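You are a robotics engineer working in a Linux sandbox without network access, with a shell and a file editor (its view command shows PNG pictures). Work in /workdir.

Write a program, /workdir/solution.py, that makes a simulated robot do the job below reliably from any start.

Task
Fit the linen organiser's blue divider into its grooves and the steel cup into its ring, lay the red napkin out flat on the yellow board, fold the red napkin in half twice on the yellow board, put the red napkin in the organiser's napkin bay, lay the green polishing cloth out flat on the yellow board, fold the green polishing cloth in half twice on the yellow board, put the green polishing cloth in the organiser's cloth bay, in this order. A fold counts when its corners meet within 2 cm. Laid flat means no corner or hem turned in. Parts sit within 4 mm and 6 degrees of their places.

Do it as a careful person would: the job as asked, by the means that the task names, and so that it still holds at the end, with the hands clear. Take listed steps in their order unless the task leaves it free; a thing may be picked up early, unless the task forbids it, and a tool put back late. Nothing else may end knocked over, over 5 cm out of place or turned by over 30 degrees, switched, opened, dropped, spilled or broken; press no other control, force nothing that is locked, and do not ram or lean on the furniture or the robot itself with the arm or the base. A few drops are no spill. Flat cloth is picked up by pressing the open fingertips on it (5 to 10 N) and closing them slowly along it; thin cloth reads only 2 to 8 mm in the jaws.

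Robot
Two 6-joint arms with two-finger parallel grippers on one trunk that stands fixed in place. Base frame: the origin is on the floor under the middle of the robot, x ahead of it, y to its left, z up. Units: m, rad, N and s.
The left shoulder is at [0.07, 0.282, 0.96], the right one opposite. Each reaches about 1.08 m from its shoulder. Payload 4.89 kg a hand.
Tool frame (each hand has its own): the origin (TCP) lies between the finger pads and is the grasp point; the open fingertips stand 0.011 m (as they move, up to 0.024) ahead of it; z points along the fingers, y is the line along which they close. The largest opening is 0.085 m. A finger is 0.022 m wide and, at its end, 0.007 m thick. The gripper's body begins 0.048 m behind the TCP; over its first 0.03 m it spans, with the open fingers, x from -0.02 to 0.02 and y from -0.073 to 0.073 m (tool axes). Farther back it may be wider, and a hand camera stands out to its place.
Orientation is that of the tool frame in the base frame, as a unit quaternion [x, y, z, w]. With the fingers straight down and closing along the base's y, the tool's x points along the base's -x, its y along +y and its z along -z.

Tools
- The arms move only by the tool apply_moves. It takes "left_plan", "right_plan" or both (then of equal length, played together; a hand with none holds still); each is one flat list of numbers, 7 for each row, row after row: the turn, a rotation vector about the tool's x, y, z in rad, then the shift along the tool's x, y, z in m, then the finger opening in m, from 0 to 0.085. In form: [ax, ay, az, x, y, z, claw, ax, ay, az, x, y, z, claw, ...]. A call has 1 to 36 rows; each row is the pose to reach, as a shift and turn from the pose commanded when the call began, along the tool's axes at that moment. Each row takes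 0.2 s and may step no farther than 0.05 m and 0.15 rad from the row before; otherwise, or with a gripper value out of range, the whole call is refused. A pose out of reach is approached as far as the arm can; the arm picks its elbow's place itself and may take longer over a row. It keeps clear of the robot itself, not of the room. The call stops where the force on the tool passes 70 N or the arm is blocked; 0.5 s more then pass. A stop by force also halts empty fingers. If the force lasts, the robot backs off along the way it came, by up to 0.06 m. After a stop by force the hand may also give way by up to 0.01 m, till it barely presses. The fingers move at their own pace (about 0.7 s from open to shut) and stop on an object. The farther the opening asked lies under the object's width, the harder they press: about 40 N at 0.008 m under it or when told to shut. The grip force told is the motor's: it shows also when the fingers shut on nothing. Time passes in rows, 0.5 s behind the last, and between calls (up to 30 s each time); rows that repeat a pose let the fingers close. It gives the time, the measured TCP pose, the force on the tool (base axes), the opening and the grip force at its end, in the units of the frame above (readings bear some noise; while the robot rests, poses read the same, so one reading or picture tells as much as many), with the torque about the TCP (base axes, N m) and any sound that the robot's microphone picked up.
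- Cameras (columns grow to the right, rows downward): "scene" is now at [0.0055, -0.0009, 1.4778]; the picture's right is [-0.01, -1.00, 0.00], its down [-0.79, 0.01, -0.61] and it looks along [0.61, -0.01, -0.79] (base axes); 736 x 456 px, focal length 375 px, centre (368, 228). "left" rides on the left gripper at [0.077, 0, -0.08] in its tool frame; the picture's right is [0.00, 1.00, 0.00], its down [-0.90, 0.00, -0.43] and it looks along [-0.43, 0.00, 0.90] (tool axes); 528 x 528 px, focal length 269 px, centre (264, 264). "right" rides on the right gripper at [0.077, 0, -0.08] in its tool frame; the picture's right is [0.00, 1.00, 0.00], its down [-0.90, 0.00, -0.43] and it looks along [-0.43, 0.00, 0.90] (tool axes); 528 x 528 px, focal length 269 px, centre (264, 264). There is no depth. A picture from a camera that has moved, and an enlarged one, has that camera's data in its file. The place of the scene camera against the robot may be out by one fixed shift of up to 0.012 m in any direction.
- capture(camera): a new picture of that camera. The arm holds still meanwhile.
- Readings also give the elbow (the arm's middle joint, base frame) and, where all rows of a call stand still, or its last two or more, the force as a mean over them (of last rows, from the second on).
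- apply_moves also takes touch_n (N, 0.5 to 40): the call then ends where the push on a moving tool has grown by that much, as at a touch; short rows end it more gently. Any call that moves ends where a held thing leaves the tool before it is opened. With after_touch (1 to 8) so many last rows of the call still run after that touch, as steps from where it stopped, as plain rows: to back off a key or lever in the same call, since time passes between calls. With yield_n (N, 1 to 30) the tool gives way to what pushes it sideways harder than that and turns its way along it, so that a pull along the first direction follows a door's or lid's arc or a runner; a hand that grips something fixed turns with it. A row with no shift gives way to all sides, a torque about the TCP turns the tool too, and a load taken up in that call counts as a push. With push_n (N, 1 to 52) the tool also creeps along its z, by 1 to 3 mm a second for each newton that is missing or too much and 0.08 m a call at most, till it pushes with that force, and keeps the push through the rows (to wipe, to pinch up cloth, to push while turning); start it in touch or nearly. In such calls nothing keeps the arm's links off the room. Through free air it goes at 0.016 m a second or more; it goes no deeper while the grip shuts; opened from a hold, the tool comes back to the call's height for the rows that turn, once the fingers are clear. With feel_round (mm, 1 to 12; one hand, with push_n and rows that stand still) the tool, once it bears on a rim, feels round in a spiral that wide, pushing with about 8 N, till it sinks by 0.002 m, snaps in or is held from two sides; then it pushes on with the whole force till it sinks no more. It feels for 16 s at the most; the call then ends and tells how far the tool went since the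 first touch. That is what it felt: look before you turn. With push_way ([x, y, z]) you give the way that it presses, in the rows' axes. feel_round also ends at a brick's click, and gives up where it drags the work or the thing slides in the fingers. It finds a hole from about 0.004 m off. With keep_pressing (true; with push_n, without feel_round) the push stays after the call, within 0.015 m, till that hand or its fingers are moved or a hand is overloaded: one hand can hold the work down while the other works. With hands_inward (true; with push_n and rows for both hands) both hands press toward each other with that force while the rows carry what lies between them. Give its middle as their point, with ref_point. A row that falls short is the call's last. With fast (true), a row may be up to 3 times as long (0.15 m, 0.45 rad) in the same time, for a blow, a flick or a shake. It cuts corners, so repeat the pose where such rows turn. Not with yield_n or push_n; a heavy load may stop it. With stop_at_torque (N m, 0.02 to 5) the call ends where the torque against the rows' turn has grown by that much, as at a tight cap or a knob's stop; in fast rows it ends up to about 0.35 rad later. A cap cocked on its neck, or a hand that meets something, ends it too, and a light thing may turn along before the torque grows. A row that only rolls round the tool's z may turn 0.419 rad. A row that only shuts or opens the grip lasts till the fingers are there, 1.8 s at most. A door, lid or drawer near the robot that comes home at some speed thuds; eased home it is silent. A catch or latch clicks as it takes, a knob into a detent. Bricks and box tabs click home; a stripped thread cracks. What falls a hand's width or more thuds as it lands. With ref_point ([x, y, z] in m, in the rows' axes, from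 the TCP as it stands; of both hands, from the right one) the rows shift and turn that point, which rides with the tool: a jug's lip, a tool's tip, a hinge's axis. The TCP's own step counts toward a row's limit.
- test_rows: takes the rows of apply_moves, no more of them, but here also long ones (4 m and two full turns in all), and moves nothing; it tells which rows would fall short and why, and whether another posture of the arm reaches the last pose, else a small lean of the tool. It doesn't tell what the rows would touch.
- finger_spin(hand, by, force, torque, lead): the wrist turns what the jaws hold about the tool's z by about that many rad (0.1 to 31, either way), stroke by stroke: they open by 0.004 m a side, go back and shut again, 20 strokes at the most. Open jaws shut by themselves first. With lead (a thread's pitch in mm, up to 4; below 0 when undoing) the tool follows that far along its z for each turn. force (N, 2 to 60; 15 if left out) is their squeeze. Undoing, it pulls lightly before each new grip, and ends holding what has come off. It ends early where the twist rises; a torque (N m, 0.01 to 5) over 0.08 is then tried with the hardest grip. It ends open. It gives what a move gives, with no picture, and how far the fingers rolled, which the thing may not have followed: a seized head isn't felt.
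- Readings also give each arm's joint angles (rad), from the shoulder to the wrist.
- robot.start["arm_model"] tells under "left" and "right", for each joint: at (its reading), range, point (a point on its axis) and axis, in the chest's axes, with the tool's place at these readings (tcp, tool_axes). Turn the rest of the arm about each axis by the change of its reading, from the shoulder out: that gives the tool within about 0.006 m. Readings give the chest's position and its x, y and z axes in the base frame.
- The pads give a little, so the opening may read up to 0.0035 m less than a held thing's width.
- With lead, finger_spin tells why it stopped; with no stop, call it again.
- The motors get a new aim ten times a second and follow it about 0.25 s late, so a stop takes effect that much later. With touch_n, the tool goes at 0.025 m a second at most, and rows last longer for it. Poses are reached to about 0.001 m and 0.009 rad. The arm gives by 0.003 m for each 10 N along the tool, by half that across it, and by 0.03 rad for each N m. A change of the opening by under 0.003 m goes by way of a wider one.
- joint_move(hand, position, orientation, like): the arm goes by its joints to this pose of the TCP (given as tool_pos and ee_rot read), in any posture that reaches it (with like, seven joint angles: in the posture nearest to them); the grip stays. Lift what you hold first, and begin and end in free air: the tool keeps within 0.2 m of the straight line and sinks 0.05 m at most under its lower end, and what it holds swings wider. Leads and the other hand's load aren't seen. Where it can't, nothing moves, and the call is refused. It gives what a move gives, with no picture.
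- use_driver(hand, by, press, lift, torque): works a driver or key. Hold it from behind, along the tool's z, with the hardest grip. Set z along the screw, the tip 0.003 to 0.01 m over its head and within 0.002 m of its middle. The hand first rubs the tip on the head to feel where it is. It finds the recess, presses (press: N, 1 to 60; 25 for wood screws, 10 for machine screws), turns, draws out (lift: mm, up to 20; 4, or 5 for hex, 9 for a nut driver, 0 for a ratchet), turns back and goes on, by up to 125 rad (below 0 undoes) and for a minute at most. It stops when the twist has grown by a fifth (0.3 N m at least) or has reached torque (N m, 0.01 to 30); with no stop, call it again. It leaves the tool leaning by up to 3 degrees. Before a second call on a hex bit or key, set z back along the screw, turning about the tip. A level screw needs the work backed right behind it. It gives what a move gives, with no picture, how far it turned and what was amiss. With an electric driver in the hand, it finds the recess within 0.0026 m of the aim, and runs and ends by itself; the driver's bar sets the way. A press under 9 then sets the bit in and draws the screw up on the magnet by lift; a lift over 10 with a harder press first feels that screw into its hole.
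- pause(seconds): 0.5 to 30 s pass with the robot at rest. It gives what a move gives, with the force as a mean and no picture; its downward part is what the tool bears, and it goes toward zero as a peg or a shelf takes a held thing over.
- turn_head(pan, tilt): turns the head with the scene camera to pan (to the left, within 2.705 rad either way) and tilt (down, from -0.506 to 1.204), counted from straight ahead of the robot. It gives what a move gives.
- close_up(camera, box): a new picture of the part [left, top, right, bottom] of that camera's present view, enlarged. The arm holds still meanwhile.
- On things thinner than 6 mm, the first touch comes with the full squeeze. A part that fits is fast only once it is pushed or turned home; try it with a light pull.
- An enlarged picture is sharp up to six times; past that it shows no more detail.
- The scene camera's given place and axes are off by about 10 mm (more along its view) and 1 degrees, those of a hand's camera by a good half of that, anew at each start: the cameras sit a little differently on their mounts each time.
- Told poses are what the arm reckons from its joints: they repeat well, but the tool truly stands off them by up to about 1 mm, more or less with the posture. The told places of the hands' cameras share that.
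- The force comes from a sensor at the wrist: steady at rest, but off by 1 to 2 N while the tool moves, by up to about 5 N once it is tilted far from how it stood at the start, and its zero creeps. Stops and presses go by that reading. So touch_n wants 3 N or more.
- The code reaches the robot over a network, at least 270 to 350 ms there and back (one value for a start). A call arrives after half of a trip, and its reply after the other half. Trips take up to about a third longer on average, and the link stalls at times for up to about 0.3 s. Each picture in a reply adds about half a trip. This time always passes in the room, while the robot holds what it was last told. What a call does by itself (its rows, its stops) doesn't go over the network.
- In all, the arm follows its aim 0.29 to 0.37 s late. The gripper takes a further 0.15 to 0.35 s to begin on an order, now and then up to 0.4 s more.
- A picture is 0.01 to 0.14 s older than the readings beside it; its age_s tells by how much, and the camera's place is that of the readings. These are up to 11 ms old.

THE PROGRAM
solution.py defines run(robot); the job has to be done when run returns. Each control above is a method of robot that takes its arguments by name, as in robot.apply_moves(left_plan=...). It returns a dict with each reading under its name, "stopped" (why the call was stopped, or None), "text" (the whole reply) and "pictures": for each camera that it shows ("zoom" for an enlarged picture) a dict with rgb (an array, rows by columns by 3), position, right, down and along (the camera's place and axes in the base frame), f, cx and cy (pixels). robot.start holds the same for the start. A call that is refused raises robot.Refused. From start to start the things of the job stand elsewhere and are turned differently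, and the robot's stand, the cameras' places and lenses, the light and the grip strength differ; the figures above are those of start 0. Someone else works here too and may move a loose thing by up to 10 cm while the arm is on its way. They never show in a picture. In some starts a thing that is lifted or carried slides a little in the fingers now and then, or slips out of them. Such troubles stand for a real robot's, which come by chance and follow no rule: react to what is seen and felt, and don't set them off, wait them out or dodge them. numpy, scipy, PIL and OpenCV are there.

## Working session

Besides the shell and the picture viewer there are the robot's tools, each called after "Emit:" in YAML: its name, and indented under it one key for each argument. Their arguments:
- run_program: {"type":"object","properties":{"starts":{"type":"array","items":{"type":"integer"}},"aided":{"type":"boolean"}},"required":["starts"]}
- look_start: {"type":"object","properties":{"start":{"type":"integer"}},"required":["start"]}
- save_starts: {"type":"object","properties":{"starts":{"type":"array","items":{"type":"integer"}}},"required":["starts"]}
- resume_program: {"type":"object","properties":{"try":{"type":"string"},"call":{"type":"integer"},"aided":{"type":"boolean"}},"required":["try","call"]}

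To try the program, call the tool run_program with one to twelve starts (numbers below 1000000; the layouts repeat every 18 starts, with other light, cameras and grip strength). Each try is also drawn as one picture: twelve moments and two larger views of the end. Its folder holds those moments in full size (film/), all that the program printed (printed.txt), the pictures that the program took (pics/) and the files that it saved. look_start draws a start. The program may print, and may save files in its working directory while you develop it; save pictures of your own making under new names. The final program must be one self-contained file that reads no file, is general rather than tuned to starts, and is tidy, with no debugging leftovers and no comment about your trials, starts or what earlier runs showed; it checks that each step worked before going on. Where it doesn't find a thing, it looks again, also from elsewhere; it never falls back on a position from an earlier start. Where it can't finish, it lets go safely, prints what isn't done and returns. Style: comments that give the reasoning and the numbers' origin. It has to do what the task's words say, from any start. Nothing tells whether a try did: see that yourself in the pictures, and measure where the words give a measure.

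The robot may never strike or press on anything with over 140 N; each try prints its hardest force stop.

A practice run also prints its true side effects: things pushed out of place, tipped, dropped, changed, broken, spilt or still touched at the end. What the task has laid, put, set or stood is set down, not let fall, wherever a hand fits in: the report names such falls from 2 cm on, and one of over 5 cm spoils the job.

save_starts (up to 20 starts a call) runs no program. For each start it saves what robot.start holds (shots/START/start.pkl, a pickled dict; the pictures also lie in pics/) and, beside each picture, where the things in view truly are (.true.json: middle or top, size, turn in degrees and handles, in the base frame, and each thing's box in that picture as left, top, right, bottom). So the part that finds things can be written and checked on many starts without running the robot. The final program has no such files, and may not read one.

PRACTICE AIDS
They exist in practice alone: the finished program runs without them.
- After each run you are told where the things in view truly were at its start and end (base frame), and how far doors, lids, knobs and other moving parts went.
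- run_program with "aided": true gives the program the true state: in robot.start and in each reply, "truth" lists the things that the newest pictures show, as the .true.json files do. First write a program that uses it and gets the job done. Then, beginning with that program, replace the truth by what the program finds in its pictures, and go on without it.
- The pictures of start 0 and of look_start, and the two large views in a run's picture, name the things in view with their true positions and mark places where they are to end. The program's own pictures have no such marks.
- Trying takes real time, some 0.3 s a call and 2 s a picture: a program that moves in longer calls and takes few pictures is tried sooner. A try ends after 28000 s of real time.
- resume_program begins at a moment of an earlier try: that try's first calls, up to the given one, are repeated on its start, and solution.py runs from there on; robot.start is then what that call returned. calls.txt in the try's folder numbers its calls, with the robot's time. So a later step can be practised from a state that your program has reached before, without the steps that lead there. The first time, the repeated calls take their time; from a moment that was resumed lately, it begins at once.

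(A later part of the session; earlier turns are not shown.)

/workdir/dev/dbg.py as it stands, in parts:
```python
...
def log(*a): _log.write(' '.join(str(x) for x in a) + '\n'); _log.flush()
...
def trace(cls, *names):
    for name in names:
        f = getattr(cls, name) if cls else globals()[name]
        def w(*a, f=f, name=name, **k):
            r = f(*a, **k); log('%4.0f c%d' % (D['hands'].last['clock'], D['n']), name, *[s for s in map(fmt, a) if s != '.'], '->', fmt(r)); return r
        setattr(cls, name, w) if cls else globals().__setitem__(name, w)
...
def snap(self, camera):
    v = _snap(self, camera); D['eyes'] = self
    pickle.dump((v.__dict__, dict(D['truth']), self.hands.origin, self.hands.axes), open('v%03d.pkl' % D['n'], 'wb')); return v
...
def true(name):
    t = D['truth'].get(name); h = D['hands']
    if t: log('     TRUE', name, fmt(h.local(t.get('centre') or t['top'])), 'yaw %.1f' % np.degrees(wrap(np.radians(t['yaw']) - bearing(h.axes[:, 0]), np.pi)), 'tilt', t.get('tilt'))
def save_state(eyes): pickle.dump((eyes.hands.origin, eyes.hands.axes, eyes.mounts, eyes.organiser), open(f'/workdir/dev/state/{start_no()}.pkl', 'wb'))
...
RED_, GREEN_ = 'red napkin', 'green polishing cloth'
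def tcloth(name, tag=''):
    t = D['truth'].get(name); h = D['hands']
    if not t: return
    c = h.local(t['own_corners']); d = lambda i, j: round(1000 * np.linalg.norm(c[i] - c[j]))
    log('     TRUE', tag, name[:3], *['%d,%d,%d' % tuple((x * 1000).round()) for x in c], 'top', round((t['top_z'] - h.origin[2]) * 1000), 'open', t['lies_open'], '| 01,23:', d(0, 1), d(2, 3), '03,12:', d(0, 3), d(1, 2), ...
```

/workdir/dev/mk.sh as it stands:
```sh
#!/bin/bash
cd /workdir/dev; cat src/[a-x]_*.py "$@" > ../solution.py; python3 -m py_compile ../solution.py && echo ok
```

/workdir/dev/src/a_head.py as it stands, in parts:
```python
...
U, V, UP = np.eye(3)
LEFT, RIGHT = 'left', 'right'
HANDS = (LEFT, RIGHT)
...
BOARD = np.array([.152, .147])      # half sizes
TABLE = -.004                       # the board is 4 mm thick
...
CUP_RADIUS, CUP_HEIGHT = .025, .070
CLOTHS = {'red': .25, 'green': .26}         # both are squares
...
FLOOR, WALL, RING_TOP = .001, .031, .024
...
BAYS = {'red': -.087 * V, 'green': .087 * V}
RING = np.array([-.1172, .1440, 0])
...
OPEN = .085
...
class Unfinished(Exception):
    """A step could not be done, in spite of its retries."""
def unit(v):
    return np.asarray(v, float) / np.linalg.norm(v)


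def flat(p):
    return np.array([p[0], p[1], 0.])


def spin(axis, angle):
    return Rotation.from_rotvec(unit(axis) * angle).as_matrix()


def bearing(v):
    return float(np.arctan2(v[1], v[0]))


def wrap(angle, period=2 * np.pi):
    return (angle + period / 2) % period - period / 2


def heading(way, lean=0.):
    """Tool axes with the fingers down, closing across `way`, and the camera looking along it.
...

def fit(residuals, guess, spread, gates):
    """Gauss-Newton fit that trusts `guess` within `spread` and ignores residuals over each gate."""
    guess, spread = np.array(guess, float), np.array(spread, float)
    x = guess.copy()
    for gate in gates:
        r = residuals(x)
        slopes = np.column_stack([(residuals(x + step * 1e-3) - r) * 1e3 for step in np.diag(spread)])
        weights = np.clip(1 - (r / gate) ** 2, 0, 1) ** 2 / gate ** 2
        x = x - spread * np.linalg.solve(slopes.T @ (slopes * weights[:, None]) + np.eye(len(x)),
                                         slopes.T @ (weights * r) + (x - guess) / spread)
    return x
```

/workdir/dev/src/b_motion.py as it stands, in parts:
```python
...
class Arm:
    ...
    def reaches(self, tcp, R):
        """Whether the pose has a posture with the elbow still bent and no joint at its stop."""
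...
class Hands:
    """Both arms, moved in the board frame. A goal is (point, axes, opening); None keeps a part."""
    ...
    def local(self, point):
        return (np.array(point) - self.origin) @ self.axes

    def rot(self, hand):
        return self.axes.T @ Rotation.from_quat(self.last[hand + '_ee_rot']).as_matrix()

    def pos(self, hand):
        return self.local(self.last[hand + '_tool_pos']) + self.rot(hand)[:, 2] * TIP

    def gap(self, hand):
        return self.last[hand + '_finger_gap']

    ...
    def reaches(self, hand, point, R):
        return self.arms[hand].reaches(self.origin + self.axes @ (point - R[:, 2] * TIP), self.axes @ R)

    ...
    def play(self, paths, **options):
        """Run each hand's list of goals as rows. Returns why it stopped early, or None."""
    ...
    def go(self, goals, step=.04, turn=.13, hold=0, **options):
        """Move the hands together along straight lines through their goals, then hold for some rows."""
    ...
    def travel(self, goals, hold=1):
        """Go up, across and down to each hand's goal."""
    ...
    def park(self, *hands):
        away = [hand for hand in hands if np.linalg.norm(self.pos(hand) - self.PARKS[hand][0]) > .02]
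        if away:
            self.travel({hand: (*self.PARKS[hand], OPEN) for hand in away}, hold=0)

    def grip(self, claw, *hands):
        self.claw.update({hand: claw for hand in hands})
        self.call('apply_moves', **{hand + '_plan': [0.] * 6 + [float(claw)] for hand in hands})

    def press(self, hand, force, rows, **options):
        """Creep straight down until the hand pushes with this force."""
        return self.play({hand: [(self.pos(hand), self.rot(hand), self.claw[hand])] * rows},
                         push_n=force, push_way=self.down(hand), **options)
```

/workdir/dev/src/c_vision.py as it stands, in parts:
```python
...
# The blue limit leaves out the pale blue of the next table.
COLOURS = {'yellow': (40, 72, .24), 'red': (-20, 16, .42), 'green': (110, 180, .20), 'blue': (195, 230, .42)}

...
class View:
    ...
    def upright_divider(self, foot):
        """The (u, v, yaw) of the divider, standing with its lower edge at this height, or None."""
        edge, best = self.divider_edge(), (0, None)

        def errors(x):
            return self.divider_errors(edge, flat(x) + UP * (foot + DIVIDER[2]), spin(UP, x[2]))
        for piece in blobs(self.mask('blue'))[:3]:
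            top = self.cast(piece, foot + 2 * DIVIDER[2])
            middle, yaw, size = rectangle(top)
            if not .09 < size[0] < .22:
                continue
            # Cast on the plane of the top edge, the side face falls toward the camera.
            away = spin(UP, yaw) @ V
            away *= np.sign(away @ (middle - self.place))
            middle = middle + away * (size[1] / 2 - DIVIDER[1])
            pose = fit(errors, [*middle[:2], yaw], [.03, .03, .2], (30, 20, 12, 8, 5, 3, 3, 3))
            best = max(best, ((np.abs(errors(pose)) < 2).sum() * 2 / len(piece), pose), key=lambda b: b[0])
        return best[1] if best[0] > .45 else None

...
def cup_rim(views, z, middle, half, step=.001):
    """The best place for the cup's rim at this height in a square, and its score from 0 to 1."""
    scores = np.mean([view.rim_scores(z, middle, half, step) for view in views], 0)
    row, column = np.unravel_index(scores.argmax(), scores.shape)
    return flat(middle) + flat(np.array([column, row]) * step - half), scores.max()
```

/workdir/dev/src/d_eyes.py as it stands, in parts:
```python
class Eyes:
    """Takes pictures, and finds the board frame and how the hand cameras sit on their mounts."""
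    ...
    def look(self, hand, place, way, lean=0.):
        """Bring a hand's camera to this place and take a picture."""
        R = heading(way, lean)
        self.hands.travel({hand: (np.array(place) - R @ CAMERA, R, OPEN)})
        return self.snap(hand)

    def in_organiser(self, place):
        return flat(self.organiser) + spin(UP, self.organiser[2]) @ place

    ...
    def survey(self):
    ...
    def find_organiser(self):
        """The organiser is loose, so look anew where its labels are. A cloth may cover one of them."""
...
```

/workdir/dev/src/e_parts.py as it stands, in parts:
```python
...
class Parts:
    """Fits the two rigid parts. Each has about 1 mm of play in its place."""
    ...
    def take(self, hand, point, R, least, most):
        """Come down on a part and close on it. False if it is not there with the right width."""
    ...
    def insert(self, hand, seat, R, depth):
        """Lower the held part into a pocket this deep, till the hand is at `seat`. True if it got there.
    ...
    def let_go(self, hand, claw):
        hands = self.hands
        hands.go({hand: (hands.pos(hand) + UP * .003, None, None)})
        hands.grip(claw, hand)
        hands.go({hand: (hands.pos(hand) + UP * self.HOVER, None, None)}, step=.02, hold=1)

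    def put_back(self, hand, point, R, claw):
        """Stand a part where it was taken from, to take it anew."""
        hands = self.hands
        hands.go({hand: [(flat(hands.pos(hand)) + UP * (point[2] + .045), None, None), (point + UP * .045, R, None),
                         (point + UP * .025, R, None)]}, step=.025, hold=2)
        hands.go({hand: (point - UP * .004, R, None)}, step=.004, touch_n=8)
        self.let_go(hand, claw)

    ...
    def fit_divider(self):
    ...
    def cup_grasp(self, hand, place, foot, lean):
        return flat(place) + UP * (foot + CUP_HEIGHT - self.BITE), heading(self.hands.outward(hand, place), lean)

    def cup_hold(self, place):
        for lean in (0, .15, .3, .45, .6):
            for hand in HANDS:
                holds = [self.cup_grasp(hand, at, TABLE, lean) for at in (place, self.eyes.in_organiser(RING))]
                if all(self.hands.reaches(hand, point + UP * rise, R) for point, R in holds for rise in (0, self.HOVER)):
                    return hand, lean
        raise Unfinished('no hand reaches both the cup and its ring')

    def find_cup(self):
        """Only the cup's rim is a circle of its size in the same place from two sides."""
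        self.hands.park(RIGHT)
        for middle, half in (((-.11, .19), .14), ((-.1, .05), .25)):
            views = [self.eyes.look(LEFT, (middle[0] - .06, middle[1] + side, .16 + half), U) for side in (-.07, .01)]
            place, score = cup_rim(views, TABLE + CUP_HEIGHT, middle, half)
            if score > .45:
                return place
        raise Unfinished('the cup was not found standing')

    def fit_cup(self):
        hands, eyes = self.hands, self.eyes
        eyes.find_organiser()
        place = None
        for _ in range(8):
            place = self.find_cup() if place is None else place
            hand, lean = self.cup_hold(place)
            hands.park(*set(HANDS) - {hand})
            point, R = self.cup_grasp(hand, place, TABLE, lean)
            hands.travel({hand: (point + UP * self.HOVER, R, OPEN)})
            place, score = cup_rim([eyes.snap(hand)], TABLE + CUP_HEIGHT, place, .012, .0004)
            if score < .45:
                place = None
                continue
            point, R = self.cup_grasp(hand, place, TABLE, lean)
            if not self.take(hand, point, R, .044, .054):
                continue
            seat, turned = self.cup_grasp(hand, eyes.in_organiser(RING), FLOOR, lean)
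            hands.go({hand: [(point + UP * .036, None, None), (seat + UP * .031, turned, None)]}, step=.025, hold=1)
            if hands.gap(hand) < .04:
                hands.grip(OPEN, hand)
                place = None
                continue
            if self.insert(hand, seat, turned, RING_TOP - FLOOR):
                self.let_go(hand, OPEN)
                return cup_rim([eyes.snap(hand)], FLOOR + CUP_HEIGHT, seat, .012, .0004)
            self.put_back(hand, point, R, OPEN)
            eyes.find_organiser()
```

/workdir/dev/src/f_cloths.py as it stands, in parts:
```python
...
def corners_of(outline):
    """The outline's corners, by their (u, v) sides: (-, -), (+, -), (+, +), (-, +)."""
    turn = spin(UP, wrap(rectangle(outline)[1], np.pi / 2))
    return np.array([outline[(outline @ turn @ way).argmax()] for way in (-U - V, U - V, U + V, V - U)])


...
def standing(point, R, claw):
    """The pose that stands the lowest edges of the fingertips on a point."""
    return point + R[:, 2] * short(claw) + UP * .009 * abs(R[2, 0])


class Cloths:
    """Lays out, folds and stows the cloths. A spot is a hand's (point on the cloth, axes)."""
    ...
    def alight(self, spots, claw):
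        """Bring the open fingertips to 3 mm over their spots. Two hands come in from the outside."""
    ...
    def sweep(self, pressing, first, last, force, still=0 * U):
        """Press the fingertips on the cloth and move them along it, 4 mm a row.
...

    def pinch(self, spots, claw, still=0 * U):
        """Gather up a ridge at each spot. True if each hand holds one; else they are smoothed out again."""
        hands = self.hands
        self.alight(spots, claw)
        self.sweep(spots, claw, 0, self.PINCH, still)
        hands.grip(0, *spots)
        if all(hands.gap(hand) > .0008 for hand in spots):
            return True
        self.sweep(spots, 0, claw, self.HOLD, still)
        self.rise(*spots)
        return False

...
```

```bash
cd /workdir/dev; python3 - <<'EOF'
import re
p='src/c_vision.py'; s=open(p).read()
s=s.replace("'blue': (195, 230, .42)}","'blue': (190, 235, .34)}")
s=s.replace("        return best[1] if best[0] > .45 else None","        # The face that the yellow board lights may not show as blue, and then half the outline fits.\n        return best[1] if best[0] > .33 else None")
open(p,'w').write(s)

p='src/e_parts.py'; s=open(p).read()
old=s[s.index("    def find_cup(self):"):]
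new='''    def find_cup(self):
        """Where the cup stands, and whether the green hem is at its wall.

        Only the cup's rim is a circle of its size in the same place from two sides.
        """
        self.hands.park(RIGHT)
        for middle, half in (((-.11, .17), .14), ((-.1, .05), .25)):
            views = [self.eyes.look(LEFT, (middle[0] - .06, middle[1] + side, .16 + half), U) for side in (-.05, .03)]
            place, score = cup_rim(views, TABLE + CUP_HEIGHT, middle, half)
            if score > .5:
                cloth = views[1].cloth('green')
                return place, cloth is not None and np.linalg.norm(cloth - place, axis=1).min() < CUP_RADIUS + .008
        raise Unfinished('the cup was not found standing')

    def take_cup(self, hand, place, R):
        """Aim anew from right above the cup and take it. Returns the grasp point, or None."""
        hands, height = self.hands, ground(place) + CUP_HEIGHT
        hands.park(*set(HANDS) - {hand})
        hands.travel({hand: (place + UP * (height - self.BITE + self.HOVER), R, OPEN)})
        place, score = cup_rim([self.eyes.snap(hand)], height, place, .012, .0004)
        point = place + UP * (height - self.BITE)
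        return point if score > .45 and self.take(hand, point, R, .044, .054) else None

    def free_cup(self, place):
        """A hem that is caught on the cup would come along with it, but it slides off over the rim.

        So tip the cup toward the cloth, hold the cloth down, draw the cup away and stand it on the board.
        """
        hands = self.hands
        lean = next((lean for lean in (.5, .4, .3) if hands.reaches(LEFT, place + UP * .1, heading(-U, lean))), .2)
        R, tilt = heading(-U, lean), lean + .9      # past a lean of 0.9 the forearm nears the table
        point = self.take_cup(LEFT, place, R)
        if point is None:
            return
        edge = flat(point) - U * CUP_RADIUS + UP * TABLE
        turns = [(part, spin(-V, tilt * part)) for part in np.linspace(0, 1, 15)]
        arc = [(edge + UP * .003 + np.array([.04, 0, .012]) * part + turn @ (point - edge), turn @ R, 0.)
               for part, turn in turns]
        if not hands.play({LEFT: arc}):
            pin, pinning = place + np.array([-.06, -.11, TABLE]), heading(V, .6)
            hands.travel({RIGHT: (pin + np.array([0, -.06, .1]), pinning, .02)}, hold=0)
            hands.go({RIGHT: [(pin + UP * height, None, None) for height in (.025, .015, .008)]}, hold=1)
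            hands.press(RIGHT, 8, 6)
            hands.go({LEFT: (hands.pos(LEFT) + U * .09, None, None)}, step=.005, touch_n=8)
            hands.go({RIGHT: (pin + np.array([0, -.06, .1]), None, None)}, step=.025)
            hands.park(RIGHT)
        if hands.gap(LEFT) > .04:
            spot = np.array([-.04, .09, CUP_HEIGHT - self.BITE])
            hands.go({LEFT: [(flat(hands.pos(LEFT)) * [1, 0, 0] + spot * [0, 1, 1] + UP * .012, None, None),
                             (spot + UP * .012, R, None)]}, step=.015, hold=1)
            hands.go({LEFT: (spot - UP * .003, None, None)}, step=.004, touch_n=5)
        self.let_go(LEFT, OPEN)

    def fit_cup(self):
        hands, eyes = self.hands, self.eyes
        for _ in range(8):
            place, caught = self.find_cup()
            if caught:
                self.free_cup(place)
                continue
            eyes.find_organiser()
            hand, lean = self.cup_hold(place)
            R = self.cup_grasp(hand, place, TABLE, lean)[1]
            point = self.take_cup(hand, place, R)
            if point is None:
                continue
            seat, turned = self.cup_grasp(hand, eyes.in_organiser(RING), FLOOR, lean)
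            hands.go({hand: [(flat(point) + UP * (seat[2] + .031), None, None), (seat + UP * .031, turned, None)]},
                     step=.02, hold=1)
            if hands.gap(hand) < .04:
                hands.grip(OPEN, hand)
            elif self.insert(hand, seat, turned, RING_TOP - FLOOR):
                self.let_go(hand, OPEN)
                return cup_rim([eyes.snap(hand)], FLOOR + CUP_HEIGHT, seat, .012, .0004)
            else:
                self.put_back(hand, point, R, OPEN)
        raise Unfinished('the cup would not go into its ring')


'''
s=s.replace(old,new); open(p,'w').write(s)

p='src/a_head.py'; s=open(p).read()
s=s.replace('''def fit(residuals''','''def ground(point):
    """The height of what lies under a point: the board or the table."""
    return 0. if (np.abs(point[:2]) < BOARD).all() else TABLE


def fit(residuals''')
open(p,'w').write(s)

p='src/f_cloths.py'; s=open(p).read()
a=s.index("    def pinch(self"); 
new='''    def pinch(self, spots, claw, force=PINCH):
        """Gather up a ridge at each spot. True if each hand holds one; else they are smoothed out again."""
        hands = self.hands
        self.alight(spots, claw)
        self.sweep(spots, claw, 0, force)
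        hands.grip(0, *spots)
        if all(hands.gap(hand) > .0008 for hand in spots):
            return True
        self.sweep(spots, 0, claw, self.PINCH)
        self.rise(*spots)
        return False

    def rise(self, *raised):
        self.hands.go({hand: (self.hands.pos(hand) + UP * .05, None, None) for hand in raised}, step=.025)

    def slide(self, moves):
        """Keep pressing, and draw the cloth along. Each hand's move is (its end place, its turn)."""
        hands, paths = self.hands, {}
        rows = max(max(np.linalg.norm(flat(end - hands.pos(hand))) / .012, abs(angle) / .05)
                   for hand, (end, angle) in moves.items())
        for hand, (end, angle) in moves.items():
            start, R = hands.pos(hand), hands.rot(hand)
            paths[hand] = [(start + flat(end - start) * part, spin(UP, angle * part) @ R, hands.claw[hand])
                           for part in np.r_[[0] * 3, np.linspace(0, 1, int(rows) + 3), 1]]
        hands.play(paths, push_n=self.HOLD)
        self.rise(*moves)

    def lift_hem(self, points):
        """Take the leading hem over the board's edge, where it would jam, by a ridge right behind it."""
        hands, claw, roll = self.hands, .05, .6
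        lean = .25 if len(points) == 2 and points[1][1] - points[0][1] < .14 else 0
        spots = {hand: (point - U * claw / 2, heading(way, lean))
                 for hand, way, point in zip((RIGHT, LEFT), (V, -V), points)}
        if not self.pinch(spots, claw):
            return
        starts = {hand: (hands.pos(hand), hands.rot(hand)) for hand in spots}
        ahead = -BOARD[0] + .035 - min(point[0] for point, _ in starts.values())
        # The hem hangs out under the fingertips; rolled forward, they lay it down ahead of them.
        hands.go({hand: [(point + U * x + UP * z, spin(-V, roll * part) @ R, None) for x, z, part in
                         ((0, .02, .5), (ahead + .006, .022, 1), (ahead, .009, 1), (ahead, .006, 0))]
                  for hand, (point, R) in starts.items()}, step=.01)
        self.sweep(spots, 0, claw, self.PINCH, -U)
        self.rise(*spots)

    def hem_behind_edge(self, outline):
        """One or two places for the forward finger, at the ends of the stretch of hem that isn't on the board."""
        points, contour = [], np.float32(outline[:, :2])
        for v in np.arange(-BOARD[1] + .012, BOARD[1] - .01, .005):
            near = outline[np.abs(outline[:, 1] - v) < .002]
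            if len(near) and near[:, 0].max() < -BOARD[0] + .016:
                u = min(near[:, 0].max() - .011, -BOARD[0] - .015)
                if all(cv2.pointPolygonTest(contour, (u - back, v), True) > .018 for back in (.02, .055)):
                    points.append(np.array([u, v, TABLE]))
        if len(points) > 15:
            return [points[0], points[-1]]
        return points[len(points) // 2:][:1] if len(points) > 2 else []

    def stretch(self, corners, size):
        """Draw the two hems apart that lie too near each other."""
        sides = np.linalg.norm(np.roll(corners, -1, 0) - corners, axis=1)
        first = int(sides.argmin()) % 2
        way = unit(corners[first + 1] - corners[first] + corners[first + 2] - corners[first - 1])
        spots, moves = {}, {}
        for hem in (corners[[first, first - 1]], corners[[first + 1, first + 2]]):
            out = way * np.sign(way @ (hem.mean(0) - corners.mean(0)))
            hand = LEFT if out @ (V - U) > 0 else RIGHT
            angle = wrap(bearing(way) + np.pi / 2 - bearing(hem[1] - hem[0]), np.pi)
            spots[hand] = hem.mean(0) - out * .02, spin(UP, -angle) @ heading(-out)
            moves[hand] = corners.mean(0) + out * (size / 2 - .018), angle
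        self.alight(spots, OPEN)
        self.slide(moves)

    def lay_out(self, colour):
        """Draw the cloth to the middle of the board by its leading hem. Returns its corners.

        Sliding keeps it flat, and the side that trails is pulled straight.
        """
        size, claw, hand = CLOTHS[colour], .07, LEFT
        for _ in range(10):
            outline = self.find(colour, hand)
            corners = corners_of(outline)
            whole = outline[:, 0].min() > -.2
            along = unit(corners[2] - corners[1] + (corners[3] - corners[0]) * whole)
            angle = np.pi / 2 - bearing(along)
            turn = spin(UP, angle)
            # The other corners may hang over the table's edges.
            middle = corners.mean(0) if whole else corners[2] - turn.T @ (U + V) * size / 2
            hand = RIGHT
            if whole:
                sides = np.linalg.norm(np.roll(corners, -1, 0) - corners, axis=1)
                if np.abs(middle).max() > .008 or abs(angle) > .06:
                    way = max((U, -U, V, -V), key=lambda way: -way @ middle)
                    point = middle + turn.T @ way * (size / 2 - .025)
                    pulling = LEFT if way @ (V - U) > 0 else RIGHT
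                    self.alight({pulling: (point, turn.T @ heading(U if way[0] else V))}, claw)
                    self.slide({pulling: (turn @ (point - middle), angle)})
                elif sides.min() < size - .012:
                    self.stretch(corners, size)
                else:
                    return corners
            elif middle[1] > .03:
                # First sideways, to pass the divider's rest. Both fingers stay behind the board's edge.
                hand, point = LEFT, middle - along * (size / 2 - .025)
                self.alight({hand: (point + UP * TABLE, turn.T @ heading(-V))}, claw)
                self.slide({hand: (turn @ (point - middle) + U * middle[0], angle)})
            elif self.hem_behind_edge(outline):
                self.lift_hem(self.hem_behind_edge(outline))
            else:
                # The green cloth may hide the red one's corner, so that is drawn out before aiming by it.
                hidden = colour == 'red' and corners[2][0] < -.08
                point = (corners[1] + corners[2]) / 2 if hidden else corners[2] - along * size / 2
                v = max(point[1], -BOARD[1] + .019 + claw / 2)
                front = min(outline[np.abs(outline[:, 1] - v - side) < .004, 0].max() for side in (-claw / 2, claw / 2))
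                point = np.array([max(front - .02, -BOARD[0] + .012), v, 0])
                self.alight({hand: (point, heading(U))}, claw)
                self.slide({hand: (point + U * .1, 0) if hidden else (turn @ (point - middle), angle)})
        raise Unfinished(f'the {colour} cloth would not lie flat on the board')

    def fold(self, spots, claw, force, half, trail):
        """Lift the cloth by its middle line and lay it down with both halves trailing toward `trail`."""
        hands = self.hands
        if not self.pinch(spots, claw, force):
            return False
        ridge, roll = claw / 2, .6
        hang, starts = half - ridge, {hand: (hands.pos(hand), hands.rot(hand)) for hand in spots}
        end = -hang - .005

        def through(stops, step, hold=0):
            return hands.go({hand: [(point + trail * x + UP * z, spin(np.cross(-UP, trail), roll * part) @ R, None)
                                    for x, z, part in stops] for hand, (point, R) in starts.items()}, step=step, hold=hold)
        through([(0, hang + .02, 0), (end + hang + .05, hang + .02, 0)], .015, 2)
        through([(end + hang + .04, hang - .004, 0), (end + hang + .01, hang - .012, .3),
                 (end + hang * .55, hang * .5, .7), (end, .015, 1)], .012)
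        hands.grip(.03, *spots)
        through([(end - ridge - .02, .024, 1), (end - ridge - .04, .07, 1)], .01)
        return True

    def fold_once(self, colour, corners):
        ends = (corners[0] + corners[3]) / 2, (corners[1] + corners[2]) / 2
        line = unit(ends[1] - ends[0])
        spots = {LEFT: (ends[0] + line * .015, heading(line)), RIGHT: (ends[1] - line * .015, heading(-line))}
        self.fold(spots, .05, self.PINCH, CLOTHS[colour] / 2, np.cross(UP, line))
        return corners_of(self.find(colour))

    def fold_again(self, colour, corners):
        ends = (corners[0] + corners[1]) / 2, (corners[2] + corners[3]) / 2
        line = np.cross(UP, unit(corners[1] + corners[2] - corners[0] - corners[3]))
        spots = {LEFT: (ends[1] - line * .03 + UP * .002, heading(-line, .28)),
                 RIGHT: (ends[1] - line * .094 + UP * .002, heading(line, .28))}
        self.fold(spots, .06, 10, CLOTHS[colour] / 2, np.cross(line, UP))
        return corners_of(self.find(colour))

    def stow(self, colour, corners):
        hands, eyes = self.hands, self.eyes
        bay = eyes.in_organiser(BAYS[colour] + V * .012) + UP * (FLOOR + .004)
        way = unit(corners[0] + corners[1] - corners[2] - corners[3])
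        for lean in (0, -.15, -.3, -.45, -.6):
            R = spin(UP, eyes.organiser[2]) @ heading(-V, lean)
            if all(hands.reaches(RIGHT, standing(bay, R, OPEN) + UP * rise, R) for rise in (0, .09)):
                break
        self.pinch({RIGHT: (corners.mean(0) - way * .012 + UP * .004, heading(way, lean))}, OPEN, 8)
        hands.go({RIGHT: (hands.pos(RIGHT) + UP * .09, None, None)}, step=.015)
        hands.go({RIGHT: (bay + UP * .09, R, None)}, step=.025, hold=3)
        hands.go({RIGHT: (standing(bay, R, 0) + UP * .003, None, None)}, step=.01)
        self.sweep([RIGHT], 0, OPEN, 8)
        self.rise(RIGHT)
        return eyes.look(RIGHT, bay + UP * .27 - V * .12, V).cloth(colour, bay[:2] - .1, bay[:2] + .1)

'''
s=s[:a]+new; open(p,'w').write(s)
EOF
cat > t3.py <<'EOF'
trace(Parts, 'take', 'insert', 'put_back', 'find_cup', 'free_cup')
trace(Cloths, 'lift_hem', 'slide', 'stretch')
_pinch = Cloths.pinch
def pinch(self, spots, claw, *a):
    r = _pinch(self, spots, claw, *a); log('%4.0f c%d' % (self.hands.last['clock'], D['n']), 'pinch', r, *[f'{h[0]} {self.hands.gap(h)*1000:.1f}' for h in spots]); return r
Cloths.pinch = pinch
_find = Cloths.find
def find(self, colour, *a):
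    o = _find(self, colour, *a); log('%4.0f c%d' % (self.hands.last['clock'], D['n']), 'seen', *['%d,%d' % tuple((x[:2] * 1000).round()) for x in corners_of(o)]); tcloth(RED_ if colour == 'red' else GREEN_); return o
Cloths.find = find
def result(name, tag):
    t = D['truth'].get(name); h = D['hands']
    if not t: return
    c = h.local(t['own_corners']); d = lambda i, j: round(1000 * np.linalg.norm(c[i] - c[j]))
    if tag == 'flat': r = min(d(i, (i + 1) % 4) for i in range(4)), min(d(0, 2), d(1, 3))
    elif tag == 'f1': r = d(0, 3), d(1, 2)
    else: r = max(d(i, j) for i in range(4) for j in range(4)), ' '.join('%d,%d' % tuple(((x - c.mean(0))[:2] * 1000).round()) for x in c)
    log('RES', name[:3], tag, 'c%d' % D['n'], *r, 'top', round((t['top_z'] - h.origin[2]) * 1000))
def run(robot):
    hands = Hands(robot); eyes = Eyes(hands); parts = Parts(hands, eyes); cloths = Cloths(hands, eyes)
    try:
        eyes.survey(); save_state(eyes)
        parts.fit_divider(); true('divider')
        parts.fit_cup(); true('straw cup'); save_state(eyes)
        for colour, name in (('red', RED_), ('green', GREEN_)):
            corners = cloths.lay_out(colour); result(name, 'flat')
            corners = cloths.fold_once(colour, corners); result(name, 'f1')
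            corners = cloths.fold_again(colour, corners); result(name, 'f2')
            cloths.stow(colour, corners); result(name, 'bay')
        hands.park(*HANDS)
    except Exception: log('RES', traceback.format_exc()[-300:])
EOF
./mk.sh dbg.py t3.py
```

```text
ok
```

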